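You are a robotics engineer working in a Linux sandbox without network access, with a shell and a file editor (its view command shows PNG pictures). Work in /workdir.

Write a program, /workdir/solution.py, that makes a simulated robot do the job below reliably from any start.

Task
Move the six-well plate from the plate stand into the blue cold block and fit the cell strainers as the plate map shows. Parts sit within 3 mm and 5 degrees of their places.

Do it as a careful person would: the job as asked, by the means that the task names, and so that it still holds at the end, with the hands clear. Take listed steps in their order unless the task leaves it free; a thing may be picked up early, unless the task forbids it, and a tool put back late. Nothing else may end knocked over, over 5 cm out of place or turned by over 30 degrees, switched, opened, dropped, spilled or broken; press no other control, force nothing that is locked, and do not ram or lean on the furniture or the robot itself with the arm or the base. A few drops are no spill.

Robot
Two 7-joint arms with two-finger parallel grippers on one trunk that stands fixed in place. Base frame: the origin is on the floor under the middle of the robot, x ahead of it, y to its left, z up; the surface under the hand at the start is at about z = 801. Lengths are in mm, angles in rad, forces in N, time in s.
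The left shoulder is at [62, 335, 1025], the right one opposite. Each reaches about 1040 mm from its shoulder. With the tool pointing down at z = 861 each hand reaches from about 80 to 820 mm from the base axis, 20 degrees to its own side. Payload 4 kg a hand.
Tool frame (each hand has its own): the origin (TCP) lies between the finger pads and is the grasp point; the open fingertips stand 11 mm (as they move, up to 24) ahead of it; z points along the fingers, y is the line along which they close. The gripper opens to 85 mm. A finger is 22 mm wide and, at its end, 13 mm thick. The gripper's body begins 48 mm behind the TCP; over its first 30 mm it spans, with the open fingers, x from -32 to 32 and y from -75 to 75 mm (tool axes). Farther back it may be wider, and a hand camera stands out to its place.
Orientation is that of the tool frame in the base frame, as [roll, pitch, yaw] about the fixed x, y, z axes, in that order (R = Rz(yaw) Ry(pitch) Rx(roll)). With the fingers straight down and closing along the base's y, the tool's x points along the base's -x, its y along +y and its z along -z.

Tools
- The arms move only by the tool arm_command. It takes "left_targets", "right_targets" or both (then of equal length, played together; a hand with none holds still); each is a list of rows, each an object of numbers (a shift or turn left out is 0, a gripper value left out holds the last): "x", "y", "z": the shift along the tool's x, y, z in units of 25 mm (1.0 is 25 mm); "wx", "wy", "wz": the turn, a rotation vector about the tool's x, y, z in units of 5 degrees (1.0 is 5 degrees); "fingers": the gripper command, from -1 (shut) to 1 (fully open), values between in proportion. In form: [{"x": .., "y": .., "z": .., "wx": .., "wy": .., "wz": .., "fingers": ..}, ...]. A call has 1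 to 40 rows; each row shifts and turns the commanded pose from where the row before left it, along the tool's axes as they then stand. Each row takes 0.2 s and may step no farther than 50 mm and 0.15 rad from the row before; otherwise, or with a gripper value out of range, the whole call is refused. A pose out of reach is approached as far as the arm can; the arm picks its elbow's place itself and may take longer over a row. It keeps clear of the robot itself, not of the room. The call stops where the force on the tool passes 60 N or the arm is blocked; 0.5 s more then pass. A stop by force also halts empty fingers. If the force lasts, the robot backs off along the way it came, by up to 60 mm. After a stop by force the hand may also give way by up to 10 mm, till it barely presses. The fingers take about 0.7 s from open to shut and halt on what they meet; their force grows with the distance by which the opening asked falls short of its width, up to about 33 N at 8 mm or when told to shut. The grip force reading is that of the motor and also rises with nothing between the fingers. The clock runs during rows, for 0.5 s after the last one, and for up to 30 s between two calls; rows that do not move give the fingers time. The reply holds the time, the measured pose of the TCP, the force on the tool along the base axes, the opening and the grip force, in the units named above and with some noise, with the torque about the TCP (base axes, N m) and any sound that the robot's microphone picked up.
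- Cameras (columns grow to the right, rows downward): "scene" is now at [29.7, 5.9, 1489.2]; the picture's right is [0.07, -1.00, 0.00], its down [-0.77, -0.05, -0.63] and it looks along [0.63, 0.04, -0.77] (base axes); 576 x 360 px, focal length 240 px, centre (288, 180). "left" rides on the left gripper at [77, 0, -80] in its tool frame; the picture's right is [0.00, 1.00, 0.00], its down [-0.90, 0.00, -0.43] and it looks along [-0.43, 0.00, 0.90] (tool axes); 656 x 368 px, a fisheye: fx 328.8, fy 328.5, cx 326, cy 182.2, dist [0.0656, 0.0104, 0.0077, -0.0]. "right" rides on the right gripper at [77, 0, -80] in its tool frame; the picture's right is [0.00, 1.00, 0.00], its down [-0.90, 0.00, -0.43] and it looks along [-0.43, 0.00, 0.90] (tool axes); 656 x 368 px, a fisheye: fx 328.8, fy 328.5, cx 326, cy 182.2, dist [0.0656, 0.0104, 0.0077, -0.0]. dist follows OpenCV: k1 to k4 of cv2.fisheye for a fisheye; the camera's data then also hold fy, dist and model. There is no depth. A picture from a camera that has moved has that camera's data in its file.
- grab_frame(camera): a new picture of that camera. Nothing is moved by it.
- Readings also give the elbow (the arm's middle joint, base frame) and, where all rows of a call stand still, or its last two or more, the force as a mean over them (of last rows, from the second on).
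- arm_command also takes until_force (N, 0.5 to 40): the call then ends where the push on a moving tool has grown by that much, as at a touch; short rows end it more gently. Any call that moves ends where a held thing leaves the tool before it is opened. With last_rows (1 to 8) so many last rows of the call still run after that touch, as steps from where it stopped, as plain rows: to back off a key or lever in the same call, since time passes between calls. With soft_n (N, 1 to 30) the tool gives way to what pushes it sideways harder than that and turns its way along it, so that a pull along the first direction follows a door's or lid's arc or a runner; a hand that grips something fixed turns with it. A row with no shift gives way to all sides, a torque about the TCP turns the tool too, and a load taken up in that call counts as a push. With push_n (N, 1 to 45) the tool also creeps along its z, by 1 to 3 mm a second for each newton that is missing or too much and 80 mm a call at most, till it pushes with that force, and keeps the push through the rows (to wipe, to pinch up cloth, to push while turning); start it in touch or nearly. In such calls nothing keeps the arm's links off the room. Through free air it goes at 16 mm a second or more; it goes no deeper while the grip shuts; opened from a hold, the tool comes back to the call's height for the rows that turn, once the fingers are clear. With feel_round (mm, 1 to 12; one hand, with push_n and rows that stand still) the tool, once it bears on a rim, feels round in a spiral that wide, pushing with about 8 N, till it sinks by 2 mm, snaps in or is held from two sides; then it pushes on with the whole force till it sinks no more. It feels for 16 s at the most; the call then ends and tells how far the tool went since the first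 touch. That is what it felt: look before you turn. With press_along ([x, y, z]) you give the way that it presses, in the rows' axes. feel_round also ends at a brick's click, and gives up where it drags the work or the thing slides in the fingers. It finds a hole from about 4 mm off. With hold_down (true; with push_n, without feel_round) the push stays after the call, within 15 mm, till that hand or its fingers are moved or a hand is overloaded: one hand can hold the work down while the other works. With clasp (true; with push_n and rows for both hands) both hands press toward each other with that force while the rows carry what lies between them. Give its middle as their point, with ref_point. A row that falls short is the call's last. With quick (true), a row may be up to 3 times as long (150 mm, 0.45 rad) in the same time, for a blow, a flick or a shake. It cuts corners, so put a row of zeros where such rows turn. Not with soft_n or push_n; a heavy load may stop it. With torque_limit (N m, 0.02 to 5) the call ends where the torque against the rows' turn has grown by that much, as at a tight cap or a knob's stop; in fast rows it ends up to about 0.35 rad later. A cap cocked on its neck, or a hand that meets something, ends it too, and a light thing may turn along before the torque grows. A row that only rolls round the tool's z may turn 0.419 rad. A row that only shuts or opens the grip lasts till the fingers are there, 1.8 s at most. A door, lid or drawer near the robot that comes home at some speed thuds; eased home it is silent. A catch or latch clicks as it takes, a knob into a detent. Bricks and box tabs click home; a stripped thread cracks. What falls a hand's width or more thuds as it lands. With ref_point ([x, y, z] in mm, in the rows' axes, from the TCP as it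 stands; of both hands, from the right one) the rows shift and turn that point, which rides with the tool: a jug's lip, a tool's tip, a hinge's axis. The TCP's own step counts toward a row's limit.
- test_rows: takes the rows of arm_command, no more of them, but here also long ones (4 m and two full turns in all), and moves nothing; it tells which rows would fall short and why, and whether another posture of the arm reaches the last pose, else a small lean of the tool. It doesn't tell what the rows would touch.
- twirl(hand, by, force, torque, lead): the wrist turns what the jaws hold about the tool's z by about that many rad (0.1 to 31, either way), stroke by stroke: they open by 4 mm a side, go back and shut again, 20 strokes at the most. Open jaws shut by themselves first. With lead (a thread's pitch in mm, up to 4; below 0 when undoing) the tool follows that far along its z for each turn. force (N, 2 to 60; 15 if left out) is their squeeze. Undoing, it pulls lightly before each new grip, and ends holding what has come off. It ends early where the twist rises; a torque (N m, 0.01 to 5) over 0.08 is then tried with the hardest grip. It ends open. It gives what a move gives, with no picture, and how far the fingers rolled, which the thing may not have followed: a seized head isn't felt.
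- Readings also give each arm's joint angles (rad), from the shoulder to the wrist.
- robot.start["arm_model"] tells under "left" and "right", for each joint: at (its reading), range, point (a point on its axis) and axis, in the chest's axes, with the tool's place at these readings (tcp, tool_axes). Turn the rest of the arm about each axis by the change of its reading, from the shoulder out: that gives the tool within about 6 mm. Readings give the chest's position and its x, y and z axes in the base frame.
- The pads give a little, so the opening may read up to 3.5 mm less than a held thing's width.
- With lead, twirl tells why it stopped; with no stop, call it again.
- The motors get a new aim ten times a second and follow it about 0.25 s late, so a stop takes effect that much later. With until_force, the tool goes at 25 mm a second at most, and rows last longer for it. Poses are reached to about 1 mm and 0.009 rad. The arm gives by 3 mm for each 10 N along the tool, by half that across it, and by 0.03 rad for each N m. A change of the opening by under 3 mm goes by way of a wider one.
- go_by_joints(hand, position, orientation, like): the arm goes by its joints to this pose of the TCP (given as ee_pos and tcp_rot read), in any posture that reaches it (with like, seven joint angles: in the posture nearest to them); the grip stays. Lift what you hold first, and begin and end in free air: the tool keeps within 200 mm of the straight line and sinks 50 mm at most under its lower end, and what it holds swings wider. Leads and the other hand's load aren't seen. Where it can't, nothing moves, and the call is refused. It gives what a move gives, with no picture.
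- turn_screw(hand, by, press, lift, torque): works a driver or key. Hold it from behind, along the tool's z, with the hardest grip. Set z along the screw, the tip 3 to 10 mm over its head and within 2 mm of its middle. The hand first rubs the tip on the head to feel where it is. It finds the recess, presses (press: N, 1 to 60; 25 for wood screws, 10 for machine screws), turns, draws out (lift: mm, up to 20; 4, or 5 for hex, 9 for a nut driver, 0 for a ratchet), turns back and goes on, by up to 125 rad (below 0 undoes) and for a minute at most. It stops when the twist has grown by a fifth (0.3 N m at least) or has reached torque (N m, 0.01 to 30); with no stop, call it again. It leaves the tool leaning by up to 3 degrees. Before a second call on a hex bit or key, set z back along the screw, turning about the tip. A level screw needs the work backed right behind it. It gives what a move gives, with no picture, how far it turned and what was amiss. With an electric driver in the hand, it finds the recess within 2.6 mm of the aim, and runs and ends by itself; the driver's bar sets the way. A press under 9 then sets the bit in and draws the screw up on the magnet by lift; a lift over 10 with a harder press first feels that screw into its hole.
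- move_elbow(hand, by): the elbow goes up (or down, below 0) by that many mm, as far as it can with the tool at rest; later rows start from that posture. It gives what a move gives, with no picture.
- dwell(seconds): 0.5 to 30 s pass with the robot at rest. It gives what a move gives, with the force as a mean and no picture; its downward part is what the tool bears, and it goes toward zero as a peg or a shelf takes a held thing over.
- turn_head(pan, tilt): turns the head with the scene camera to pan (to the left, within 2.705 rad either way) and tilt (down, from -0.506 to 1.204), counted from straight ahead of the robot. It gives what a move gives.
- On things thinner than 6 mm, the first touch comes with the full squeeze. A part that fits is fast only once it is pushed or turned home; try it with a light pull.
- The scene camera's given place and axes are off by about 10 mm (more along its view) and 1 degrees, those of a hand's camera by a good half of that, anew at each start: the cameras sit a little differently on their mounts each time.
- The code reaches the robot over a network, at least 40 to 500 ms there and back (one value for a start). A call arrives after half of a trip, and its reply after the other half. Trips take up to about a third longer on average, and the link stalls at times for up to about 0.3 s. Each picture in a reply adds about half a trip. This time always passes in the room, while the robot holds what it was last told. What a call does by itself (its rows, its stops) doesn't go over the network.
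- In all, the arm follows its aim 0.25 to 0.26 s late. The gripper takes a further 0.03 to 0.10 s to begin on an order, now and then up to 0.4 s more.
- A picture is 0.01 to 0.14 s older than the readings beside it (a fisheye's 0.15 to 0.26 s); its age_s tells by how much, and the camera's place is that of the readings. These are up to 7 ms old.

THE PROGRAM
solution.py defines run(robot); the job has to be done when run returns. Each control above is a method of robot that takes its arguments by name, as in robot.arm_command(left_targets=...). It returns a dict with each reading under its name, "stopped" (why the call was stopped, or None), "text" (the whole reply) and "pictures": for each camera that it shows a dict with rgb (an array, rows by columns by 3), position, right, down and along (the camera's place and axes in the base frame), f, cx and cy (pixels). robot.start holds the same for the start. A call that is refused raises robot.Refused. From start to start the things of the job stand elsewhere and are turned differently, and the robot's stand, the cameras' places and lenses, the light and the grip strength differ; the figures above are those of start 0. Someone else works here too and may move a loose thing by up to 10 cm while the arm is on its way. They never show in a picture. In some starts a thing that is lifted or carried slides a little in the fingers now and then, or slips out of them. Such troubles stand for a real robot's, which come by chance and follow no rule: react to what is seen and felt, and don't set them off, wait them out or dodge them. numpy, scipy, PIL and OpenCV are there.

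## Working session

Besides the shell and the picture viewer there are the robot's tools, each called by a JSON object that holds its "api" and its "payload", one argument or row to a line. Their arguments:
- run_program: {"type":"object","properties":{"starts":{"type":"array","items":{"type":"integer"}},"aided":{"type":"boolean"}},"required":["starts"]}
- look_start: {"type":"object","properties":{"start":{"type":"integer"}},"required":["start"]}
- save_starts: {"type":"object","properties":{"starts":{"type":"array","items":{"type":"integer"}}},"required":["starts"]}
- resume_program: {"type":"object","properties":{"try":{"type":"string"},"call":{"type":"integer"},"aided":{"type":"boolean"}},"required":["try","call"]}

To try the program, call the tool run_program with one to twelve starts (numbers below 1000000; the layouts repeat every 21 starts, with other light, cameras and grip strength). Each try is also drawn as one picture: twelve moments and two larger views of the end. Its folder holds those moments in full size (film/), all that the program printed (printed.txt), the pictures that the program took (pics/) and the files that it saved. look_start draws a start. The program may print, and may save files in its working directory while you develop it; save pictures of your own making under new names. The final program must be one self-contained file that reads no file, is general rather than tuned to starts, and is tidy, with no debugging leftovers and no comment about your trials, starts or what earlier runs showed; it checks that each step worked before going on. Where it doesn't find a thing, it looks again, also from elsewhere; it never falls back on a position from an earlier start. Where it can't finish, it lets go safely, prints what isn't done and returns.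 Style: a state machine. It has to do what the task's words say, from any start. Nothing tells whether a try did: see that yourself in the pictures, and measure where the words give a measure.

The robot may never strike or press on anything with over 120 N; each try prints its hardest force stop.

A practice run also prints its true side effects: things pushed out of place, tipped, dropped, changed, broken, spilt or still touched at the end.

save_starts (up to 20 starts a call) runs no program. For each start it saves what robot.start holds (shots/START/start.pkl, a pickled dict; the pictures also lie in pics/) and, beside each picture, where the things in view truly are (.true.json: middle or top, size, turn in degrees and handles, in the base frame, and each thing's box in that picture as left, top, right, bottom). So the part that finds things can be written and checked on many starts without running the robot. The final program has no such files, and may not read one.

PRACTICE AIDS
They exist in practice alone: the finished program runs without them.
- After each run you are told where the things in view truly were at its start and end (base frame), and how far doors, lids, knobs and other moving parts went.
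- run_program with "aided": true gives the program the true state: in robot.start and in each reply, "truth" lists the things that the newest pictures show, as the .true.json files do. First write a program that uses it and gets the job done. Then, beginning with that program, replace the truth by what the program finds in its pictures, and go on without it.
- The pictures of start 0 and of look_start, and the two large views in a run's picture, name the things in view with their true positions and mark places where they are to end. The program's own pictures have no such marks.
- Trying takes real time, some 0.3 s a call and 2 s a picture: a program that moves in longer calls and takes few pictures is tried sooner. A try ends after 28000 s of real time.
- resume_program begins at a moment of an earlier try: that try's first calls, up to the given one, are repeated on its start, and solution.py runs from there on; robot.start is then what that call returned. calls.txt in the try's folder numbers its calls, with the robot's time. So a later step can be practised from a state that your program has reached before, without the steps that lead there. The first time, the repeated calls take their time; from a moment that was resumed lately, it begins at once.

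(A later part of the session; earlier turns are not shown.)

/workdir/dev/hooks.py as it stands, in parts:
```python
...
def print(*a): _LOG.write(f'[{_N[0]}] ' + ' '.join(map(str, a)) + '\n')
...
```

{"api": "run_program", "payload": {
  "starts": [31,32,33,34,35,36,37,38,39,40,41,49]
}}

```text
start 31: the program ran to its end; ended at 344 s after 196 calls; force stops 0; side effects: none; picture: runs/011_start31/film.png
truly, at the start (base frame, mm): six-well plate with thermometer strip middle [695.0, 427.0, 1059.0], turned -45.0 degrees; cell strainer middle [665.0, -263.0, 814.0], turned -76.0 degrees; cell strainer middle [693.0, -310.0, 814.0], turned 53.0 degrees; cell strainer middle [589.0, 22.0, 814.0], turned -102.0 degrees; cell strainer middle [608.0, -173.0, 818.0], turned -44.0 degrees; cell strainer middle [788.0, -238.0, 814.0], turned 130.0 degrees; cell strainer middle [746.0, -283.0, 814.0], turned -51.0 degrees; emergency stop button middle [350.0, 393.0, 897.0], slid to 0.0 (shut 0.0, open 6.0); plate map middle [491.0, 125.0, 816.0], turned -37.0 degrees
truly, at the end (base frame, mm): six-well plate with thermometer strip middle [495.0, -56.0, 825.0], turned -45.0 degrees; cell strainer middle [510.0, -97.0, 833.0], turned -9.0 degrees; cell strainer middle [482.0, -15.0, 833.0], turned 140.0 degrees; cell strainer middle [482.0, -69.0, 833.0], turned -158.0 degrees; cell strainer middle [510.0, -41.0, 833.0], turned -15.0 degrees; cell strainer middle [536.0, -70.0, 833.0], turned 123.0 degrees; cell strainer middle [454.0, -42.0, 833.0], turned -10.0 degrees; cold block middle [495.0, -57.0, 811.0], turned -45.0 degrees; strainer tray middle [629.0, -163.0, 804.0], turned -45.0 degrees; emergency stop button middle [350.0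, 393.0, 897.0], slid to 0.0 (shut 0.0, open 6.0); plate map middle [491.0, 125.0, 816.0], turned -37.0 degrees; height clamp lever middle [663.0, 471.0, 978.0], turned to 0.0 degrees (shut 0.0, open 80.0); plate stand nest middle [694.0, 426.0, 1018.0], slid to -0.0 (shut 0.0, open 25.0)
truly, parts that move: emergency stop button slides from 0 (shut) to 6 (open) mm: 0 at the start, 0 to 0 on the way, 0 at the end; plate stand nest slides from 0 (shut) to 25 (open) mm: -0 at the start, -0 to -0 on the way, -0 at the end; height clamp lever turns from 0 (shut) to 80 (open) degrees: 0 at the start, 0 to 0 on the way, 0 at the end; plate stand column slides from 0 (shut) to 10 (open) mm: 0 at the start, 0 to 0 on the way, 0 at the end; front foot clamp lever turns from 0 (shut) to 80 (open) degrees: 0 at the start, 0 to 0 on the way, 0 at the end; print head lever turns from 0 (shut) to 85 (open) degrees: -0 at the start, -0 to -0 on the way, -0 at the end; applicator swing arm turns from 0 (shut) to 104 (open) degrees: -0 at the start, -0 to -0 on the way, -0 at the end; applicator pad slides from 0 (shut) to 90 (open) mm: 0 at the start, 0 to 0 on the way, 0 at the end

start 32: the program ran to its end; ended at 256 s after 160 calls; force stops 0; side effects: none; picture: runs/011_start32/film.png
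truly, at the start (base frame, mm): six-well plate with thermometer strip middle [793.0, 260.0, 1059.0], turned -90.0 degrees; cell strainer middle [275.0, -101.0, 818.0], turned 2.0 degrees; cell strainer middle [419.0, 24.0, 814.0], turned 26.0 degrees; cell strainer middle [372.0, -72.0, 818.0], turned 100.0 degrees; cell strainer middle [434.0, 127.0, 814.0], turned 35.0 degrees; cell strainer middle [439.0, -71.0, 814.0], turned -161.0 degrees; cell strainer middle [424.0, -234.0, 814.0], turned -90.0 degrees; print head lever middle [700.0, -108.0, 994.0], turned to -0.0 degrees (shut 0.0, open 85.0); strainer tray middle [329.0, -110.0, 804.0], turned -90.0 degrees; ribbon take-up knob middle [773.0, -138.0, 1053.0], turned to 0.0 degrees (shut 0.0, open 360.0)
truly, at the end (base frame, mm): six-well plate with thermometer strip middle [723.0, 164.0, 851.0], turned -57.0 degrees; cell strainer middle [275.0, -101.0, 818.0], turned 2.0 degrees; cell strainer middle [419.0, 24.0, 814.0], turned 26.0 degrees; cell strainer middle [372.0, -72.0, 818.0], turned 100.0 degrees; cell strainer middle [434.0, 127.0, 814.0], turned 35.0 degrees; cell strainer middle [439.0, -71.0, 814.0], turned -161.0 degrees; cell strainer middle [424.0, -234.0, 814.0], turned -90.0 degrees; labeller power switch middle [528.0, -451.0, 839.0], turned to 60.0 degrees (shut 0.0, open 60.0); reset button middle [528.0, -414.0, 834.0], slid to -0.0 (shut 0.0, open 4.0); feed button middle [528.0, -377.0, 834.0], slid to -0.0 (shut 0.0, open 4.0); apply button middle [528.0, -339.0, 834.0], slid to -0.0 (shut 0.0, open 4.0); well plate lid middle [520.0, -562.0, 817.0], turned -93.0 degrees; six-well plate middle [520.0, -562.0, 810.0], turned -93.0 degrees; printer cover middle [723.0,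 -287.0, 1012.0], turned to -0.0 degrees (shut 0.0, open 165.0); emergency stop button middle [525.0, 481.0, 897.0], slid to 0.0 (shut 0.0, open 6.0); plate stand nest middle [792.0, 260.0, 1018.0], slid to -0.0 (shut 0.0, open 25.0)
truly, parts that move: print head lever turns from 0 (shut) to 85 (open) degrees: -0 at the start, -0 to -0 on the way, -0 at the end; ribbon take-up knob turns from 0 (shut) to 360 (open) degrees: 0 at the start, 0 to 0 on the way, 0 at the end; labeller power switch turns from 0 (shut) to 60 (open) degrees: 60 at the start, 60 to 60 on the way, 60 at the end; reset button slides from 0 (shut) to 4 (open) mm: -0 at the start, -0 to -0 on the way, -0 at the end; feed button slides from 0 (shut) to 4 (open) mm: -0 at the start, -0 to -0 on the way, -0 at the end; apply button slides from 0 (shut) to 4 (open) mm: -0 at the start, -0 to -0 on the way, -0 at the end; printer cover turns from 0 (shut) to 165 (open) degrees: -0 at the start, -0 to -0 on the way, -0 at the end; ribbon supply knob turns from 0 (shut) to 360 (open) degrees: 0 at the start, 0 to 0 on the way, 0 at the end

start 33: the program ran to its end; ended at 244 s after 158 calls; force stops 0; side effects: none; picture: runs/011_start33/film.png
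truly, at the start (base frame, mm): six-well plate with thermometer strip middle [743.0, 210.0, 1059.0], turned -90.0 degrees; cell strainer middle [247.0, -259.0, 814.0], turned 34.0 degrees; cell strainer middle [369.0, -5.0, 814.0], turned -118.0 degrees; cell strainer middle [293.0, -147.0, 818.0], turned -27.0 degrees; cell strainer middle [222.0, -185.0, 818.0], turned -91.0 degrees; cell strainer middle [394.0, -85.0, 814.0], turned 89.0 degrees; cell strainer middle [322.0, -260.0, 814.0], turned 105.0 degrees; print head lever middle [650.0, -158.0, 994.0], turned to -0.0 degrees (shut 0.0, open 85.0); ribbon take-up knob middle [723.0, -188.0, 1053.0], turned to 0.0 degrees (shut 0.0, open 360.0); strainer tray middle [262.0, -148.0, 804.0], turned -90.0 degrees; printer cover middle [673.0, -337.0, 1012.0], turned to -0.0 degrees (shut 0.0, open 165.0); plate map middle [297.0, 188.0, 816.0], turned -116.0 degrees; cold block middle [260.0, 10.0, 811.0], turned -90.0 degrees; ribbon supply knob middle [725.0, -281.0, 1054.0], turned to 0.0 degrees (shut 0.0, open 360.0); plate stand nest middle [742.0, 210.0, 1018.0], slid to -0.0 (shut 0.0, open 25.0)
truly, at the end (base frame, mm): six-well plate with thermometer strip middle [535.0, 50.0, 810.0], turned -71.0 degrees; cell strainer middle [247.0, -259.0, 814.0], turned 34.0 degrees; cell strainer middle [369.0, -5.0, 814.0], turned -118.0 degrees; cell strainer middle [293.0, -147.0, 818.0], turned -27.0 degrees; cell strainer middle [222.0, -185.0, 818.0], turned -91.0 degrees; cell strainer middle [394.0, -85.0, 814.0], turned 89.0 degrees; cell strainer middle [322.0, -260.0, 814.0], turned 105.0 degrees; labeller power switch middle [478.0, -501.0, 839.0], turned to 60.0 degrees (shut 0.0, open 60.0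); reset button middle [478.0, -464.0, 834.0], slid to -0.0 (shut 0.0, open 4.0); feed button middle [478.0, -427.0, 834.0], slid to -0.0 (shut 0.0, open 4.0); apply button middle [478.0, -389.0, 834.0], slid to -0.0 (shut 0.0, open 4.0); printer cover middle [673.0, -337.0, 1012.0], turned to -0.0 degrees (shut 0.0, open 165.0); well plate lid middle [470.0, -612.0, 817.0], turned -93.0 degrees; six-well plate middle [470.0, -612.0, 810.0], turned -93.0 degrees; label reel middle [740.0, -392.0, 1012.0], turned -90.0 degrees; ribbon supply knob middle [725.0, -281.0, 1054.0], turned to 0.0 degrees (shut 0.0, open 360.0)
truly, parts that move: print head lever turns from 0 (shut) to 85 (open) degrees: -0 at the start, -0 to -0 on the way, -0 at the end; ribbon take-up knob turns from 0 (shut) to 360 (open) degrees: 0 at the start, 0 to 0 on the way, 0 at the end; printer cover turns from 0 (shut) to 165 (open) degrees: -0 at the start, -0 to -0 on the way, -0 at the end; ribbon supply knob turns from 0 (shut) to 360 (open) degrees: 0 at the start, 0 to 0 on the way, 0 at the end; plate stand nest slides from 0 (shut) to 25 (open) mm: -0 at the start, -0 to -0 on the way, -0 at the end; labeller power switch turns from 0 (shut) to 60 (open) degrees: 60 at the start, 60 to 60 on the way, 60 at the end; reset button slides from 0 (shut) to 4 (open) mm: -0 at the start, -0 to -0 on the way, -0 at the end; feed button slides from 0 (shut) to 4 (open) mm: -0 at the start, -0 to -0 on the way, -0 at the end

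start 34: the program ran to its end; ended at 250 s after 166 calls; force stops 0; side effects: none; picture: runs/011_start34/film.png
truly, at the start (base frame, mm): six-well plate with thermometer strip middle [793.0, 260.0, 1059.0], turned -90.0 degrees; cell strainer middle [359.0, -100.0, 818.0], turned 14.0 degrees; cell strainer middle [266.0, -87.0, 818.0], turned -171.0 degrees; cell strainer middle [233.0, -219.0, 814.0], turned -155.0 degrees; cell strainer middle [388.0, -210.0, 814.0], turned -166.0 degrees; cell strainer middle [290.0, -217.0, 814.0], turned 3.0 degrees; cell strainer middle [416.0, 60.0, 814.0], turned -95.0 degrees; print head lever middle [700.0, -108.0, 994.0], turned to -0.0 degrees (shut 0.0, open 85.0); cold block middle [310.0, 60.0, 811.0], turned -90.0 degrees; strainer tray middle [320.0, -100.0, 804.0], turned -93.0 degrees; plate map middle [304.0, 255.0, 816.0], turned -80.0 degrees
truly, at the end (base frame, mm): six-well plate with thermometer strip middle [524.0, 245.0, 810.0], turned -100.0 degrees; cell strainer middle [359.0, -100.0, 818.0], turned 14.0 degrees; cell strainer middle [266.0, -87.0, 818.0], turned -171.0 degrees; cell strainer middle [233.0, -219.0, 814.0], turned -155.0 degrees; cell strainer middle [388.0, -210.0, 814.0], turned -166.0 degrees; cell strainer middle [290.0, -217.0, 814.0], turned 3.0 degrees; cell strainer middle [416.0, 60.0, 814.0], turned -95.0 degrees; labeller power switch middle [528.0, -451.0, 839.0], turned to 60.0 degrees (shut 0.0, open 60.0); reset button middle [528.0, -414.0, 834.0], slid to -0.0 (shut 0.0, open 4.0); feed button middle [528.0, -377.0, 834.0], slid to -0.0 (shut 0.0, open 4.0); apply button middle [528.0, -339.0, 834.0], slid to -0.0 (shut 0.0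, open 4.0); well plate lid middle [520.0, -562.0, 817.0], turned -93.0 degrees; six-well plate middle [520.0, -562.0, 810.0], turned -93.0 degrees; printer cover middle [723.0, -287.0, 1012.0], turned to -0.0 degrees (shut 0.0, open 165.0); emergency stop button middle [525.0, 481.0, 897.0], slid to 0.0 (shut 0.0, open 6.0); plate stand nest middle [792.0, 260.0, 1018.0], slid to -0.0 (shut 0.0, open 25.0)
truly, parts that move: print head lever turns from 0 (shut) to 85 (open) degrees: -0 at the start, -0 to -0 on the way, -0 at the end; labeller power switch turns from 0 (shut) to 60 (open) degrees: 60 at the start, 60 to 60 on the way, 60 at the end; reset button slides from 0 (shut) to 4 (open) mm: -0 at the start, -0 to -0 on the way, -0 at the end; feed button slides from 0 (shut) to 4 (open) mm: -0 at the start, -0 to -0 on the way, -0 at the end; apply button slides from 0 (shut) to 4 (open) mm: -0 at the start, -0 to -0 on the way, -0 at the end; printer cover turns from 0 (shut) to 165 (open) degrees: -0 at the start, -0 to -0 on the way, -0 at the end; ribbon supply knob turns from 0 (shut) to 360 (open) degrees: 0 at the start, 0 to 0 on the way, 0 at the end; emergency stop button slides from 0 (shut) to 6 (open) mm: 0 at the start, 0 to 0 on the way, 0 at the end

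start 35: the program ran to its end; ended at 321 s after 197 calls; force stops 0; side effects: none; picture: runs/011_start35/film.png
truly, at the start (base frame, mm): six-well plate with thermometer strip middle [843.0, 210.0, 1059.0], turned -90.0 degrees; cell strainer middle [497.0, -273.0, 814.0], turned 112.0 degrees; cell strainer middle [386.0, -273.0, 814.0], turned -128.0 degrees; cell strainer middle [467.0, -7.0, 814.0], turned 60.0 degrees; cell strainer middle [380.0, -135.0, 818.0], turned 135.0 degrees; cell strainer middle [497.0, -72.0, 814.0], turned 120.0 degrees; cell strainer middle [356.0, -195.0, 818.0], turned -176.0 degrees; cold block middle [360.0, 10.0, 811.0], turned -90.0 degrees; strainer tray middle [379.0, -160.0, 804.0], turned -90.0 degrees; plate map middle [457.0, 202.0, 816.0], turned -88.0 degrees
truly, at the end (base frame, mm): six-well plate with thermometer strip middle [361.0, 10.0, 825.0], turned -90.0 degrees; cell strainer middle [381.0, 49.0, 833.0], turned 150.0 degrees; cell strainer middle [341.0, -29.0, 833.0], turned -139.0 degrees; cell strainer middle [340.0, 9.0, 833.0], turned -55.0 degrees; cell strainer middle [381.0, 10.0, 833.0], turned 104.0 degrees; cell strainer middle [342.0, 49.0, 833.0], turned 89.0 degrees; cell strainer middle [381.0, -29.0, 833.0], turned 114.0 degrees; cold block middle [360.0, 10.0, 811.0], turned -90.0 degrees; strainer tray middle [379.0, -160.0, 804.0], turned -90.0 degrees; plate map middle [457.0, 202.0, 816.0], turned -88.0 degrees; emergency stop button middle [575.0, 431.0, 897.0], slid to 0.0 (shut 0.0, open 6.0)
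truly, parts that move: labeller power switch turns from 0 (shut) to 60 (open) degrees: 60 at the start, 60 to 60 on the way, 60 at the end; reset button slides from 0 (shut) to 4 (open) mm: -0 at the start, -0 to -0 on the way, -0 at the end; feed button slides from 0 (shut) to 4 (open) mm: -0 at the start, -0 to -0 on the way, -0 at the end; apply button slides from 0 (shut) to 4 (open) mm: -0 at the start, -0 to -0 on the way, -0 at the end; printer cover turns from 0 (shut) to 165 (open) degrees: -0 at the start, -0 to -0 on the way, -0 at the end; emergency stop button slides from 0 (shut) to 6 (open) mm: 0 at the start, 0 to 0 on the way, 0 at the end; plate stand nest slides from 0 (shut) to 25 (open) mm: -0 at the start, -0 to -0 on the way, -0 at the end; height clamp lever turns from 0 (shut) to 80 (open) degrees: 0 at the start, 0 to 0 on the way, 0 at the end

start 36: the program ran to its end; ended at 327 s after 196 calls; force stops 0; side effects: none; picture: runs/011_start36/film.png
truly, at the start (base frame, mm): six-well plate with thermometer strip middle [695.0, 356.0, 1059.0], turned -45.0 degrees; cell strainer middle [518.0, 33.0, 814.0], turned 88.0 degrees; cell strainer middle [686.0, -350.0, 814.0], turned 164.0 degrees; cell strainer middle [797.0, -319.0, 814.0], turned 155.0 degrees; cell strainer middle [623.0, -76.0, 814.0], turned -163.0 degrees; cell strainer middle [559.0, -45.0, 814.0], turned 139.0 degrees; cell strainer middle [473.0, -232.0, 814.0], turned -128.0 degrees; emergency stop button middle [349.0, 322.0, 897.0], slid to 0.0 (shut 0.0, open 6.0); plate map middle [364.0, 36.0, 816.0], turned -31.0 degrees
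truly, at the end (base frame, mm): six-well plate with thermometer strip middle [496.0, -127.0, 825.0], turned -45.0 degrees; cell strainer middle [510.0, -168.0, 833.0], turned 94.0 degrees; cell strainer middle [482.0, -86.0, 833.0], turned -104.0 degrees; cell strainer middle [510.0, -113.0, 833.0], turned -161.0 degrees; cell strainer middle [483.0, -141.0, 833.0], turned 142.0 degrees; cell strainer middle [538.0, -140.0, 833.0], turned 106.0 degrees; cell strainer middle [455.0, -113.0, 833.0], turned -112.0 degrees; cold block middle [495.0, -127.0, 811.0], turned -45.0 degrees; strainer tray middle [629.0, -234.0, 804.0], turned -45.0 degrees; emergency stop button middle [349.0, 322.0, 897.0], slid to 0.0 (shut 0.0, open 6.0); plate map middle [364.0, 36.0, 816.0], turned -31.0 degrees; height clamp lever middle [662.0, 401.0, 978.0], turned to 0.0 degrees (shut 0.0, open 80.0); plate stand nest middle [694.0, 355.0, 1018.0], slid to -0.0 (shut 0.0, open 25.0)
truly, parts that move: emergency stop button slides from 0 (shut) to 6 (open) mm: 0 at the start, 0 to 0 on the way, 0 at the end; plate stand nest slides from 0 (shut) to 25 (open) mm: -0 at the start, -0 to -0 on the way, -0 at the end; height clamp lever turns from 0 (shut) to 80 (open) degrees: 0 at the start, 0 to 0 on the way, 0 at the end; plate stand column slides from 0 (shut) to 10 (open) mm: 0 at the start, 0 to 0 on the way, 0 at the end; front foot clamp lever turns from 0 (shut) to 80 (open) degrees: 0 at the start, 0 to 0 on the way, 0 at the end; applicator swing arm turns from 0 (shut) to 104 (open) degrees: -0 at the start, -0 to -0 on the way, -0 at the end; print head lever turns from 0 (shut) to 85 (open) degrees: -0 at the start, -0 to -0 on the way, -0 at the end; applicator pad slides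 from 0 (shut) to 90 (open) mm: 0 at the start, 0 to 0 on the way, 0 at the end

start 37: the program ran to its end; ended at 235 s after 190 calls; force stops 0; side effects: none; picture: runs/011_start37/film.png
truly, at the start (base frame, mm): six-well plate with thermometer strip middle [695.0, 356.0, 1059.0], turned -45.0 degrees; cell strainer middle [693.0, -396.0, 814.0], turned 52.0 degrees; cell strainer middle [712.0, -313.0, 814.0], turned -92.0 degrees; cell strainer middle [614.0, -75.0, 814.0], turned -4.0 degrees; cell strainer middle [632.0, -184.0, 818.0], turned 107.0 degrees; cell strainer middle [775.0, -246.0, 814.0], turned -86.0 degrees; cell strainer middle [594.0, -356.0, 814.0], turned -117.0 degrees; emergency stop button middle [349.0, 322.0, 897.0], slid to 0.0 (shut 0.0, open 6.0); plate map middle [327.0, -3.0, 816.0], turned -49.0 degrees
truly, at the end (base frame, mm): six-well plate with thermometer strip middle [496.0, -127.0, 825.0], turned -45.0 degrees; cell strainer middle [482.0, -87.0, 833.0], turned 146.0 degrees; cell strainer middle [510.0, -168.0, 833.0], turned -49.0 degrees; cell strainer middle [483.0, -141.0, 833.0], turned -51.0 degrees; cell strainer middle [510.0, -113.0, 833.0], turned 137.0 degrees; cell strainer middle [538.0, -140.0, 833.0], turned -102.0 degrees; cell strainer middle [454.0, -113.0, 833.0], turned -69.0 degrees; cold block middle [495.0, -127.0, 811.0], turned -45.0 degrees; strainer tray middle [629.0, -234.0, 804.0], turned -45.0 degrees; plate map middle [327.0, -3.0, 816.0], turned -49.0 degrees; emergency stop button middle [349.0, 322.0, 897.0], slid to 0.0 (shut 0.0, open 6.0); height clamp lever middle [662.0, 401.0, 978.0], turned to 0.0 degrees (shut 0.0, open 80.0); plate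 stand nest middle [694.0, 355.0, 1018.0], slid to -0.0 (shut 0.0, open 25.0)
truly, parts that move: emergency stop button slides from 0 (shut) to 6 (open) mm: 0 at the start, 0 to 0 on the way, 0 at the end; plate stand nest slides from 0 (shut) to 25 (open) mm: -0 at the start, -0 to -0 on the way, -0 at the end; height clamp lever turns from 0 (shut) to 80 (open) degrees: 0 at the start, 0 to 0 on the way, 0 at the end; plate stand column slides from 0 (shut) to 10 (open) mm: 0 at the start, 0 to 0 on the way, 0 at the end; front foot clamp lever turns from 0 (shut) to 80 (open) degrees: 0 at the start, 0 to 0 on the way, 0 at the end; applicator swing arm turns from 0 (shut) to 104 (open) degrees: -0 at the start, -0 to -0 on the way, -0 at the end; print head lever turns from 0 (shut) to 85 (open) degrees: -0 at the start, -0 to -0 on the way, -0 at the end; applicator pad slides from 0 (shut) to 90 (open) mm: 0 at the start, 0 to 0 on the way, 0 at the end

start 38: the program ran to its end; ended at 339 s after 229 calls; force stops 0; side effects: none; picture: runs/011_start38/film.png
truly, at the start (base frame, mm): six-well plate with thermometer strip middle [695.0, 427.0, 1059.0], turned -45.0 degrees; cell strainer middle [689.0, -265.0, 814.0], turned -103.0 degrees; cell strainer middle [754.0, -236.0, 814.0], turned 0.0 degrees; cell strainer middle [651.0, -98.0, 818.0], turned -45.0 degrees; cell strainer middle [651.0, -25.0, 814.0], turned -155.0 degrees; cell strainer middle [636.0, -158.0, 818.0], turned -71.0 degrees; cell strainer middle [499.0, 121.0, 814.0], turned -87.0 degrees; emergency stop button middle [350.0, 393.0, 897.0], slid to 0.0 (shut 0.0, open 6.0); plate map middle [384.0, 81.0, 816.0], turned -30.0 degrees
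truly, at the end (base frame, mm): six-well plate with thermometer strip middle [496.0, -57.0, 825.0], turned -45.0 degrees; cell strainer middle [511.0, -97.0, 833.0], turned -64.0 degrees; cell strainer middle [483.0, -15.0, 833.0], turned 74.0 degrees; cell strainer middle [511.0, -42.0, 833.0], turned -39.0 degrees; cell strainer middle [482.0, -71.0, 833.0], turned 131.0 degrees; cell strainer middle [538.0, -70.0, 833.0], turned -80.0 degrees; cell strainer middle [455.0, -42.0, 833.0], turned -88.0 degrees; cold block middle [495.0, -57.0, 811.0], turned -45.0 degrees; emergency stop button middle [350.0, 393.0, 897.0], slid to 0.0 (shut 0.0, open 6.0); strainer tray middle [629.0, -163.0, 804.0], turned -45.0 degrees; plate map middle [384.0, 81.0, 816.0], turned -30.0 degrees; height clamp lever middle [663.0, 471.0, 978.0], turned to 0.0 degrees (shut 0.0, open 80.0); plate stand nest middle [694.0, 426.0, 1018.0], slid to -0.0 (shut 0.0, open 25.0)
truly, parts that move: emergency stop button slides from 0 (shut) to 6 (open) mm: 0 at the start, 0 to 0 on the way, 0 at the end; plate stand nest slides from 0 (shut) to 25 (open) mm: -0 at the start, -0 to -0 on the way, -0 at the end; plate stand column slides from 0 (shut) to 10 (open) mm: 0 at the start, 0 to 0 on the way, -0 at the end; front foot clamp lever turns from 0 (shut) to 80 (open) degrees: 0 at the start, 0 to 0 on the way, 0 at the end; height clamp lever turns from 0 (shut) to 80 (open) degrees: 0 at the start, 0 to 0 on the way, 0 at the end; applicator swing arm turns from 0 (shut) to 104 (open) degrees: -0 at the start, -0 to -0 on the way, -0 at the end; print head lever turns from 0 (shut) to 85 (open) degrees: -0 at the start, -0 to -0 on the way, -0 at the end; applicator pad slides from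 0 (shut) to 90 (open) mm: 0 at the start, 0 to 0 on the way, 0 at the end

start 39: the program ran to its end; ended at 243 s after 159 calls; force stops 0; side effects: none; picture: runs/011_start39/film.png
truly, at the start (base frame, mm): six-well plate with thermometer strip middle [730.0, 392.0, 1059.0], turned -45.0 degrees; cell strainer middle [731.0, -317.0, 814.0], turned 170.0 degrees; cell strainer middle [651.0, -339.0, 814.0], turned 149.0 degrees; cell strainer middle [639.0, -15.0, 814.0], turned 62.0 degrees; cell strainer middle [721.0, -137.0, 818.0], turned 82.0 degrees; cell strainer middle [615.0, -282.0, 814.0], turned 133.0 degrees; cell strainer middle [653.0, -84.0, 814.0], turned 70.0 degrees; emergency stop button middle [385.0, 358.0, 897.0], slid to 0.0 (shut 0.0, open 6.0)
truly, at the end (base frame, mm): six-well plate with thermometer strip middle [515.0, -106.0, 830.0], turned -44.0 degrees; cell strainer middle [731.0, -317.0, 814.0], turned 170.0 degrees; cell strainer middle [651.0, -339.0, 814.0], turned 149.0 degrees; cell strainer middle [639.0, -15.0, 814.0], turned 62.0 degrees; cell strainer middle [721.0, -137.0, 818.0], turned 82.0 degrees; cell strainer middle [615.0, -282.0, 814.0], turned 133.0 degrees; cell strainer middle [653.0, -84.0, 814.0], turned 70.0 degrees; plate stand nest middle [729.0, 391.0, 1018.0], slid to -0.0 (shut 0.0, open 25.0); emergency stop button middle [385.0, 358.0, 897.0], slid to 0.0 (shut 0.0, open 6.0); height clamp lever middle [698.0, 436.0, 978.0], turned to 0.0 degrees (shut 0.0, open 80.0); plate stand column middle [731.0, 387.0, 916.0], slid to 0.0 (shut 0.0, open 10.0)
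truly, parts that move: emergency stop button slides from 0 (shut) to 6 (open) mm: 0 at the start, 0 to 0 on the way, 0 at the end; plate stand nest slides from 0 (shut) to 25 (open) mm: -0 at the start, -0 to -0 on the way, -0 at the end; plate stand column slides from 0 (shut) to 10 (open) mm: 0 at the start, 0 to 0 on the way, 0 at the end; front foot clamp lever turns from 0 (shut) to 80 (open) degrees: 0 at the start, 0 to 0 on the way, 0 at the end; height clamp lever turns from 0 (shut) to 80 (open) degrees: 0 at the start, 0 to 0 on the way, 0 at the end; print head lever turns from 0 (shut) to 85 (open) degrees: -0 at the start, -0 to -0 on the way, -0 at the end; wing screw turns from 0 (shut) to 180 (open) degrees: 0 at the start, 0 to 0 on the way, 0 at the end; applicator swing arm turns from 0 (shut) to 104 (open) degrees: -0 at the start, -0 to -0 on the way, -0 at the end

start 40: the program ran to its end; ended at 243 s after 189 calls; force stops 0; side effects: none; picture: runs/011_start40/film.png
truly, at the start (base frame, mm): six-well plate with thermometer strip middle [793.0, 260.0, 1059.0], turned -90.0 degrees; cell strainer middle [442.0, -120.0, 814.0], turned -144.0 degrees; cell strainer middle [418.0, -225.0, 814.0], turned -20.0 degrees; cell strainer middle [340.0, -108.0, 818.0], turned -65.0 degrees; cell strainer middle [268.0, -223.0, 814.0], turned -57.0 degrees; cell strainer middle [363.0, -254.0, 814.0], turned 13.0 degrees; cell strainer middle [265.0, -79.0, 818.0], turned 11.0 degrees; strainer tray middle [310.0, -106.0, 804.0], turned -89.0 degrees; cold block middle [310.0, 60.0, 811.0], turned -90.0 degrees; print head lever middle [700.0, -108.0, 994.0], turned to -0.0 degrees (shut 0.0, open 85.0)
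truly, at the end (base frame, mm): six-well plate with thermometer strip middle [311.0, 59.0, 825.0], turned -90.0 degrees; cell strainer middle [291.0, 20.0, 833.0], turned -172.0 degrees; cell strainer middle [331.0, 99.0, 833.0], turned 7.0 degrees; cell strainer middle [290.0, 59.0, 833.0], turned -179.0 degrees; cell strainer middle [331.0, 60.0, 833.0], turned -85.0 degrees; cell strainer middle [331.0, 21.0, 833.0], turned -47.0 degrees; cell strainer middle [292.0, 98.0, 833.0], turned -41.0 degrees; cold block middle [310.0, 60.0, 811.0], turned -90.0 degrees; strainer tray middle [310.0, -106.0, 804.0], turned -89.0 degrees; plate map middle [273.0, 267.0, 816.0], turned -86.0 degrees; emergency stop button middle [525.0, 481.0, 897.0], slid to 0.0 (shut 0.0, open 6.0)
truly, parts that move: print head lever turns from 0 (shut) to 85 (open) degrees: -0 at the start, -0 to -0 on the way, -0 at the end; labeller power switch turns from 0 (shut) to 60 (open) degrees: 60 at the start, 60 to 60 on the way, 60 at the end; reset button slides from 0 (shut) to 4 (open) mm: -0 at the start, -0 to -0 on the way, -0 at the end; feed button slides from 0 (shut) to 4 (open) mm: -0 at the start, -0 to -0 on the way, -0 at the end; apply button slides from 0 (shut) to 4 (open) mm: -0 at the start, -0 to -0 on the way, -0 at the end; printer cover turns from 0 (shut) to 165 (open) degrees: -0 at the start, -0 to -0 on the way, -0 at the end; ribbon supply knob turns from 0 (shut) to 360 (open) degrees: 0 at the start, 0 to 0 on the way, 0 at the end; emergency stop button slides from 0 (shut) to 6 (open) mm: 0 at the start, 0 to 0 on the way, 0 at the end

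start 41: the program ran to its end; ended at 333 s after 194 calls; force stops 0; side effects: none; picture: runs/011_start41/film.png
truly, at the start (base frame, mm): six-well plate with thermometer strip middle [695.0, 427.0, 1059.0], turned -45.0 degrees; cell strainer middle [617.0, -136.0, 818.0], turned 139.0 degrees; cell strainer middle [641.0, -276.0, 814.0], turned -57.0 degrees; cell strainer middle [570.0, 22.0, 814.0], turned -163.0 degrees; cell strainer middle [624.0, -4.0, 814.0], turned -51.0 degrees; cell strainer middle [761.0, -193.0, 814.0], turned -65.0 degrees; cell strainer middle [506.0, 99.0, 814.0], turned 6.0 degrees; emergency stop button middle [350.0, 393.0, 897.0], slid to 0.0 (shut 0.0, open 6.0); plate map middle [336.0, 94.0, 816.0], turned -50.0 degrees; cold block middle [495.0, -57.0, 811.0], turned -45.0 degrees
truly, at the end (base frame, mm): six-well plate with thermometer strip middle [496.0, -57.0, 825.0], turned -45.0 degrees; cell strainer middle [510.0, -98.0, 833.0], turned 165.0 degrees; cell strainer middle [483.0, -15.0, 833.0], turned 27.0 degrees; cell strainer middle [482.0, -70.0, 833.0], turned 146.0 degrees; cell strainer middle [510.0, -43.0, 833.0], turned -36.0 degrees; cell strainer middle [539.0, -70.0, 833.0], turned -76.0 degrees; cell strainer middle [455.0, -42.0, 833.0], turned 6.0 degrees; cold block middle [495.0, -57.0, 811.0], turned -45.0 degrees; emergency stop button middle [350.0, 393.0, 897.0], slid to 0.0 (shut 0.0, open 6.0); strainer tray middle [630.0, -147.0, 804.0], turned -50.0 degrees; plate map middle [336.0, 94.0, 816.0], turned -50.0 degrees; height clamp lever middle [663.0, 471.0, 978.0], turned to 0.0 degrees (shut 0.0, open 80.0); plate stand nest middle [694.0, 426.0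, 1018.0], slid to -0.0 (shut 0.0, open 25.0)
truly, parts that move: emergency stop button slides from 0 (shut) to 6 (open) mm: 0 at the start, 0 to 0 on the way, 0 at the end; plate stand nest slides from 0 (shut) to 25 (open) mm: -0 at the start, -0 to -0 on the way, -0 at the end; plate stand column slides from 0 (shut) to 10 (open) mm: 0 at the start, 0 to 0 on the way, 0 at the end; front foot clamp lever turns from 0 (shut) to 80 (open) degrees: 0 at the start, 0 to 0 on the way, 0 at the end; height clamp lever turns from 0 (shut) to 80 (open) degrees: 0 at the start, 0 to 0 on the way, 0 at the end; applicator swing arm turns from 0 (shut) to 104 (open) degrees: -0 at the start, -0 to -0 on the way, -0 at the end; print head lever turns from 0 (shut) to 85 (open) degrees: -0 at the start, -0 to -0 on the way, -0 at the end; applicator pad slides from 0 (shut) to 90 (open) mm: 0 at the start, 0 to 0 on the way, 0 at the end

start 49: the program ran to its end; ended at 350 s after 196 calls; force stops 0; side effects: none; picture: runs/011_start49/film.png
truly, at the start (base frame, mm): six-well plate with thermometer strip middle [793.0, 260.0, 1059.0], turned -90.0 degrees; cell strainer middle [447.0, -97.0, 814.0], turned -54.0 degrees; cell strainer middle [265.0, -74.0, 818.0], turned 83.0 degrees; cell strainer middle [371.0, -141.0, 818.0], turned 26.0 degrees; cell strainer middle [290.0, -236.0, 814.0], turned -62.0 degrees; cell strainer middle [377.0, -284.0, 814.0], turned -62.0 degrees; cell strainer middle [428.0, -21.0, 814.0], turned -25.0 degrees; print head lever middle [700.0, -108.0, 994.0], turned to -0.0 degrees (shut 0.0, open 85.0); strainer tray middle [329.0, -110.0, 804.0], turned -90.0 degrees
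truly, at the end (base frame, mm): six-well plate with thermometer strip middle [311.0, 61.0, 825.0], turned -90.0 degrees; cell strainer middle [292.0, 22.0, 833.0], turned -85.0 degrees; cell strainer middle [265.0, -74.0, 818.0], turned 83.0 degrees; cell strainer middle [291.0, 61.0, 833.0], turned -83.0 degrees; cell strainer middle [331.0, 61.0, 833.0], turned -85.0 degrees; cell strainer middle [377.0, -284.0, 814.0], turned -62.0 degrees; cell strainer middle [291.0, 100.0, 833.0], turned -75.0 degrees; strainer tray middle [329.0, -110.0, 804.0], turned -90.0 degrees; cold block middle [310.0, 60.0, 811.0], turned -90.0 degrees; emergency stop button middle [525.0, 481.0, 897.0], slid to 0.0 (shut 0.0, open 6.0); plate map middle [303.0, 282.0, 816.0], turned -91.0 degrees; apply button middle [528.0, -339.0, 834.0], slid to -0.0 (shut 0.0, open 4.0); print head lever middle [700.0, -108.0, 994.0], turned to -0.0 degrees (shut 0.0, open 85.0); feed button middle [528.0, -377.0, 834.0], slid to -0.0 (shut 0.0, open 4.0); reset button middle [528.0, -414.0, 834.0], slid to -0.0 (shut 0.0, open 4.0)
truly, parts that move: print head lever turns from 0 (shut) to 85 (open) degrees: -0 at the start, -0 to -0 on the way, -0 at the end; labeller power switch turns from 0 (shut) to 60 (open) degrees: 60 at the start, 60 to 60 on the way, 60 at the end; reset button slides from 0 (shut) to 4 (open) mm: -0 at the start, -0 to -0 on the way, -0 at the end; feed button slides from 0 (shut) to 4 (open) mm: -0 at the start, -0 to -0 on the way, -0 at the end; apply button slides from 0 (shut) to 4 (open) mm: -0 at the start, -0 to -0 on the way, -0 at the end; printer cover turns from 0 (shut) to 165 (open) degrees: -0 at the start, -0 to -0 on the way, -0 at the end; ribbon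 supply knob turns from 0 (shut) to 360 (open) degrees: 0 at the start, 0 to 0 on the way, 0 at the end; emergency stop button slides from 0 (shut) to 6 (open) mm: 0 at the start, 0 to 0 on the way, 0 at the end
```

```bash
cd /workdir; python dev/dig.py '011*' | cut -c1-420
```

```text
011_start31  P I F T S * * * * * <177:follow block> S I . | mount=0.88 pinhand=0.72 seatedp=0.65 s=0.77 sinhand=0.74 p=0.5 well=0.69 rim=0.43 | wells 6 1.0 0.9
      177 plate 0.50 [-0.2 0.1 -0.3 0. -0. 0.1]
      188 plate 0.56 [ 0.1 -0.1 0.3 0. -0. -0. ]
011_start32  B M Fp Tp Cp <40:the left arm was stopped: stopped in row 8 (left hand): the held thing left the tool; the commanded pose is no> <40:recover> Fp <56:the plate is not to be seen> <56:recover> Fp <74:the plate is not to be seen> <74:recover> Fp <90:the plate is not to be seen> <90:recover> Fp <106:the plate is not to be seen> <106:recover> Fp <122:the plate is not to be seen> <122:recover> Fp <138:the plat
      !! 40 arm_command stopped in row 8 (left hand): the held thing left the tool; the commanded pose is now the measured one ((heard, thud))
011_start33  B M Fp Tp Cp <39:the left arm was stopped: stopped in row 10 (left hand): the held thing left the tool; the commanded pose is n> <39:recover> Fp <55:the plate is not to be seen> <55:recover> Fp <71:the plate is not to be seen> <71:recover> Fp <88:the plate is not to be seen> <88:recover> Fp <104:the plate is not to be seen> <104:recover> Fp <120:the plate is not to be seen> <120:recover> Fp <136:the plat
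      !! 39 arm_command stopped in row 10 (left hand): the held thing left the tool; the commanded pose is now the measured one ((heard, thud))
011_start34  B M Fp Tp Cp <36:the plate is not in the fingers as it should be> <36:recover> Fp Tp Cp <63:the left arm was stopped: stopped in row 9 (left hand): the held thing left the tool; the commanded pose is no> <63:recover> Fp <80:the plate is not to be seen> <80:recover> Fp <96:the plate is not to be seen> <96:recover> Fp <112:the plate is not to be seen> <112:recover> Fp <128:the plate is not to be seen> <128
      !! 34 arm_command stopped in row 3 (left hand): the held thing left the tool; the commanded pose is now the measured one ()
      36 plate in hand 0.21 [-0.5 0.3 -3.1 0.7 -1.4 0.2] 0.00
      !! 63 arm_command stopped in row 9 (left hand): the held thing left the tool; the commanded pose is now the measured one ((heard, thud))
011_start35  P I F T S * *u * * * I u . | mount=0.96 pinhand=0.85 seatedp=0.76 s=0.85 sinhand=0.7 p=0.85 well=0.69 rim=0.47 | wells 6 0.9 0.8
011_start36  P I F T T T S * * * * * I . | mount=0.92 pinhand=0.67 seatedp=0.8 s=0.29 sinhand=0.77 p=0.79 well=0.74 rim=0.44 | wells 6 1.1 0.9
011_start37  P I F T S * * * * * I . | mount=0.88 pinhand=0.79 seatedp=0.79 s=0.85 sinhand=0.73 p=0.81 well=0.74 rim=0.49 | wells 6 1.3 0.8
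      43 plate in hand 0.91 [-0. 0. 0.6 -0.1 -2.7 -0. ] 51.60
      181 lower right [ -0.13 0.34 -17.04] [ 0.13 0.86 11.44]
011_start38  B M Fp Tp Tp Cp Sp Kp I F T T T T S * * * S * * I . | mount=0.91 pinhand=0.73 seatedp=0.73 s=0.27 sinhand=0.64 p=0.81 well=0.67 rim=0.4 | wells 6 1.0 0.7
      55 plate in hand 0.79 [ 1.1 0. -3.5 0.2 3.4 -0. ] 51.10
      58 lower left [ 0.59 -3.34 -11.34] [ 1.21 -0.56 6.34]
      168 lower right [ 1.06 -0.91 -16.74] [ 0.54 -0.69 13.64]
      168 lower right [ -0.54 0.69 -13.64] [ 0.74 0.41 13.44]
      213 lower right [ 2.71 -0.77 -21.62] [ 2.89 -1.83 -1.08]
011_start39  B M Fp Tp Cp Sp <41:the left arm was stopped: stopped in row 3 (left hand): the held thing left the tool; the commanded pose is no> <41:recover> Fp <57:the plate is not to be seen> <57:recover> Fp <73:the plate is not to be seen> <73:recover> Fp <89:the plate is not to be seen> <89:recover> Fp <105:the plate is not to be seen> <105:recover> Fp <121:the plate is not to be seen> <121:recover> Fp <137:the p
      !! 41 arm_command stopped in row 3 (left hand): the held thing left the tool; the commanded pose is now the measured one ()
011_start40  P I F T S * * * * * I u . | mount=0.95 pinhand=0.66 seatedp=0.76 s=0.89 sinhand=0.76 p=0.79 well=0.68 rim=0.45 | wells 6 1.3 0.7
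011_start41  P I F T S * * * * * I . | mount=0.87 pinhand=0.73 seatedp=0.77 s=0.83 sinhand=0.74 p=0.77 well=0.68 rim=0.47 | wells 6 0.9 0.6
      43 plate in hand 0.85 [ 0.1 -0. -4.8 0. 3. -0.1] 51.20
      46 lower left [-0.14 -0.52 -8.58] [ 0.04 -0.68 4.28]
      120 lower right [ -0.44 -0.53 -17.94] [ 0.24 -0.77 11.84]
      142 lower right [ 1.03 1.18 -17.44] [ 0.37 1.22 11.54]
011_start49  P I F T S I T T S * * I u T F T F T F T F T F T F T F T F <196:give up> <196:Not done.> | mount=0.95 pinhand=0.77 seatedp=0.77 s=0.81 sinhand=0.69 p=0.76 well=0.68 rim=0.45 | wells 4 0.9 1.3
      43 lower left [ -0.59 0.78 -10.07] [ 0.59 -0.58 5.57]
      43 lower left [-0.59 0.58 -5.57] [0.49 0.12 4.07]
```

```bash
cd /workdir; for s in 32 33 34 39; do echo == $s; awk '/take plate/{p=1} /find plate/{if(p)exit} p' runs/011_start$s/log.txt | grep -v -E "^right_|chest|head pan|elbow" | cut -c1-200 | head -40; done
```

```text
== 32
[23] take plate
    pic 26 left t 50.40
    sight plate Fit([ 792.9  259.8 1069.8] yaw 0.0 tilt 0.0 s=0.57) Fit([ 793.6  260.4 1068.7] yaw 0.2 tilt 0.1 s=0.82)
    pic 30 left t 55.80
    plate Fit([ 793.4  260.3 1068.8] yaw 0.1 tilt 0.1 s=0.84) 0.85
    pic 33 left t 59.60
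    plate Fit([ 793.2  260.3 1069. ] yaw 0.2 tilt 0.2 s=0.79) 0.67
    lower left [ -0.32  -1.11 -22.25] [-0.18  1.81  0.35]
    width 51.90
[37] carry plate
    pic 39 left t 67.60
    plate in hand 0.73 [-0.4  1.9 -0.6 -0.2 -0.1  0.3] 51.90
    !! 40 arm_command stopped in row 8 (left hand): the held thing left the tool; the commanded pose is now the measured one ((heard, thud))
[40] the left arm was stopped: stopped in row 8 (left hand): the held thing left the tool; the commanded pose is now the measured one
[40] recover
    recover 0.00 [ 622.3  251.3 1088.6] t: 70.3
left_ee_pos: [622.3, 251.3, 1088.6]
left_tcp_rot: [3.14, -0.326, 0.003]
left_wrist_force: [0.6, -1.2, 1.1]
left_torque: [0.11, 0.06, 0.02]
left_width: 0.0
left_finger_force: 20.6
left_joint angles: [-0.072, 0.41, -0.377, 1.285, 0.248, 1.161, -0.319]
left joints allow a turn about the tool's z of: [3.84, -2.967]
heard: thud
stopped in row 8 (left hand): the held thing left the tool; the commanded pose is now the measured one
    pic 42 left t 71.50
    pic 46 left t 75.90
== 33
[22] take plate
    pic 25 left t 47.50
    sight plate Fit([ 744.4  210.5 1068. ] yaw 0.1 tilt 0.0 s=0.60) Fit([ 743.3  210.6 1068.9] yaw 0.2 tilt 0.6 s=0.78)
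    pic 29 left t 52.40
    plate Fit([ 742.9  210.2 1069. ] yaw 0.1 tilt 0.2 s=0.79) 0.80
    pic 32 left t 56.20
    plate Fit([ 743.   210.3 1068.6] yaw 0.1 tilt 0.1 s=0.75) 0.68
    lower left [  2.    -1.66 -20.77] [ 0.9   1.26 -0.43]
    width 52.00
[36] carry plate
    pic 38 left t 63.80
    plate in hand 0.78 [ 0.3  1.3 -0.6 -0.1 -0.1  0.1] 51.70
    !! 39 arm_command stopped in row 10 (left hand): the held thing left the tool; the commanded pose is now the measured one ((heard, thud))
[39] the left arm was stopped: stopped in row 10 (left hand): the held thing left the tool; the commanded pose is now the measured one
[39] recover
    recover 0.00 [ 529.6  171.4 1066.1] t: 66.8
left_ee_pos: [529.6, 171.4, 1066.1]
left_tcp_rot: [3.14, -0.199, 0.0]
left_wrist_force: [-0.4, -2.5, 1.2]
left_torque: [0.19, -0.02, 0.04]
left_width: 0.0
left_finger_force: 32.0
left_joint angles: [0.19, 0.325, -0.248, 1.433, 0.168, 1.213, -0.463]
left joints allow a turn about the tool's z of: [4.189, -2.793]
heard: thud
stopped in row 10 (left hand): the held thing left the tool; the commanded pose is now the measured one
    pic 41 left t 68.00
    pic 45 left t 71.90
== 34
[21] take plate
    pic 24 left t 46.20
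    sight plate Fit([ 792.4  260.1 1069.8] yaw -0.0 tilt 0.0 s=0.59) Fit([ 793.5  260.1 1068.6] yaw 0.2 tilt 0.4 s=0.79)
    pic 27 left t 49.20
    plate Fit([ 793.4  260.  1068.7] yaw 0.1 tilt 0.1 s=0.84) 0.89
    pic 30 left t 52.90
    plate Fit([ 793.1  260.  1068.9] yaw 0.1 tilt 0.1 s=0.80) 0.69
    lower left [ -0.74   0.04 -20.6 ] [-0.56  1.06  1.8 ]
    width 52.00
    !! 34 arm_command stopped in row 3 (left hand): the held thing left the tool; the commanded pose is now the measured one ()
[34] carry plate
    pic 36 left t 62.00
    plate in hand 0.21 [-0.5  0.3 -3.1  0.7 -1.4  0.2] 0.00
[36] the plate is not in the fingers as it should be
[36] recover
    recover 0.00 [ 768.7  259.9 1099.9] t: 62.0
left_ee_pos: [768.7, 259.9, 1099.9]
left_tcp_rot: [-3.141, -0.323, 0.002]
left_wrist_force: [0.2, 0.0, -0.4]
left_mean force: [-0.08, -0.18, 0.09]
left_torque: [0.03, 0.03, 0.01]
left_width: 0.0
left_finger_force: 22.3
left_joint angles: [0.058, 0.848, -0.251, 0.449, 0.251, 1.536, -0.166]
    pic 38 left t 63.70
    pic 42 left t 68.20
== 39
[21] take plate
    pic 24 left t 50.10
    sight plate Fit([ 730.5  392.9 1068.1] yaw 45.2 tilt 0.0 s=0.56) Fit([ 730.5  392.3 1068.5] yaw 45.2 tilt 0.0 s=0.85)
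    pic 27 left t 52.90
    plate Fit([ 730.4  392.  1068.9] yaw 45.2 tilt 0.2 s=0.87) 0.90
    pic 30 left t 56.10
    plate Fit([ 730.1  391.7 1069.2] yaw 45.2 tilt 0.2 s=0.82) 0.72
    lower left [  0.48  -0.66 -21.87] [ 0.02 -0.74  0.67]
    width 51.80
[34] carry plate
    pic 36 left t 63.30
    plate in hand 0.82 [-0.3 -0.5 -0.8 -0.1 -0.1  0.2] 51.50
[37] seat plate
    pic 40 left t 70.70
    sight block Fit([530.5 -91.8 815. ] yaw 45.8 tilt 0.0 s=0.67)
    block Fit([530.2 -91.8 815. ] yaw 45.2 tilt 0.0 s=0.90)
    plate in hand 0.84 [ 0.  -0.   0.   0.   0.2 -0. ] 51.50
    !! 41 arm_command stopped in row 3 (left hand): the held thing left the tool; the commanded pose is now the measured one ()
[41] the left arm was stopped: stopped in row 3 (left hand): the held thing left the tool; the commanded pose is now the measured one
[41] recover
    recover 0.10 [ 515.9 -109.1  865.2] t: 72.8
left_ee_pos: [515.9, -109.1, 865.2]
left_tcp_rot: [3.138, -0.203, 0.787]
left_wrist_force: [-0.6, 0.0, 1.1]
left_torque: [0.01, 0.01, -0.03]
left_width: 0.1
left_finger_force: 23.4
left_joint angles: [0.745, 0.956, -0.291, 0.974, 0.457, 1.288, -1.85]
left joints allow a turn about the tool's z of: [5.236, -1.745]
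stopped in row 3 (left hand): the held thing left the tool; the commanded pose is now the measured one
    pic 43 left t 73.90
    pic 47 left t 77.50
```

```bash
cd /workdir; python - <<'E'
import cv2,glob,numpy as np
ims=[]
for s in (32,33,34,39):
    f=sorted(glob.glob(f'runs/011_start{s}/film/*'))[-1]; im=cv2.imread(f); print(im.shape); ims.append(cv2.resize(im,(800,500),interpolation=cv2.INTER_CUBIC))
cv2.imwrite('pics/z.png',np.vstack([np.hstack(ims[:2]),np.hstack(ims[2:])]))
E
awk '/\[13[0-9]\] inspect|\[14[0-9]\] inspect/{p=1} p' runs/011_start49/log.txt | cut -c1-170 | head -48
```

```text
(400, 640, 3)
(400, 640, 3)
(400, 640, 3)
(400, 640, 3)
[143] inspect wells
    untwist [ 1.63  0.56  1.13  1.47 -0.52  1.4  -0.49]
    untwisted [ 1.37  0.45  0.64  1.45 -0.27  1.32 -0.72]
    pic 148 right t 264.90
    sight block Fit([310.5  60.1 815. ] yaw 0.0 tilt 0.0 s=0.47)
    block Fit([310.5  60.  814.4] yaw 0.1 tilt 0.0 s=1.00)
    seated plate 0.77 [ 0.5  0.9  0.4 -0.2 -0.3  0. ]
    well yellow 0.66 0.91 [ 0.2 -0.   0.9  0.1 -0.6  0. ]
    well purple 0.45 0.68 [ 0.3 -0.1  2.   0.7  0.1  0. ]
    well yellow 0.65 0.92 [-0.4 -0.1  1.1  0.4  0.7  0. ]
    well blue 0.59 0.76 [ 0.8  0.3  1.7 -1.3  0.2 -0. ]
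[148] take strainer
    pic 151 right t 270.40
    blob blue [265. -74.] d=34 sol=0.48 Fit([265.  -73.6 833.4] yaw -0.0 tilt 0.0 s=0.54)
    blob purple [ 381. -289.] d=42 sol=0.78 Fit([ 376.7 -281.1  831.3] yaw -0.0 tilt 0.0 s=0.86)
[151] find strainers
    pic 154 right t 275.60
    blob blue [263. -73.] d=34 sol=0.51 Fit([265.9 -73.8 834.3] yaw 0.0 tilt 0.0 s=0.78)
    blob purple [ 379. -287.] d=35 sol=0.55 Fit([ 378.4 -283.4  830. ] yaw -0.0 tilt 0.0 s=0.83)
[154] take strainer
    pic 157 right t 281.00
    blob blue [265. -74.] d=34 sol=0.48 Fit([264.7 -73.6 832.9] yaw 0.0 tilt 0.0 s=0.50)
    blob purple [ 380. -288.] d=42 sol=0.78 Fit([ 376.1 -280.8  831.2] yaw 0.0 tilt 0.0 s=0.85)
[157] find strainers
    pic 160 right t 285.70
    blob blue [263. -73.] d=34 sol=0.49 Fit([265.5 -73.7 833.6] yaw 0.0 tilt 0.0 s=0.78)
    blob purple [ 379. -287.] d=35 sol=0.55 Fit([ 378.1 -282.6  830.9] yaw -0.0 tilt 0.0 s=0.87)
[160] take strainer
    pic 163 right t 291.30
    blob blue [265. -74.] d=34 sol=0.47 Fit([265.  -73.8 832.8] yaw -0.0 tilt 0.0 s=0.50)
    blob purple [ 381. -289.] d=42 sol=0.79 Fit([ 376.6 -281.6  831.3] yaw 0.0 tilt 0.0 s=0.85)
[163] find strainers
    pic 166 right t 296.40
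    blob blue [263. -72.] d=34 sol=0.51 Fit([265.6 -73.4 834.1] yaw -0.0 tilt 0.0 s=0.79)
    blob purple [ 379. -287.] d=35 sol=0.58 Fit([ 378.1 -283.2  830. ] yaw 0.0 tilt 0.0 s=0.79)
[166] take strainer
    pic 169 right t 301.90
    blob blue [265. -74.] d=34 sol=0.47 Fit([264.9 -73.7 833.2] yaw 0.0 tilt 0.0 s=0.51)
    blob purple [ 381. -289.] d=42 sol=0.78 Fit([ 376.4 -281.3  831.2] yaw 0.0 tilt 0.0 s=0.86)
[169] find strainers
    pic 172 right t 306.90
    blob blue [263. -73.] d=34 sol=0.49 Fit([265.9 -73.9 834.3] yaw -0.0 tilt 0.0 s=0.77)
    blob purple [ 379. -287.] d=35 sol=0.56 Fit([ 378.2 -283.6  829.8] yaw -0.0 tilt 0.0 s=0.82)
[172] take strainer
    pic 175 right t 312.60
    blob blue [265. -74.] d=34 sol=0.47 Fit([265.  -73.6 833. ] yaw 0.0 tilt 0.0 s=0.50)
    blob purple [ 381. -289.] d=42 sol=0.78 Fit([ 376.4 -281.3  831.1] yaw 0.0 tilt 0.0 s=0.84)
[175] find strainers
```

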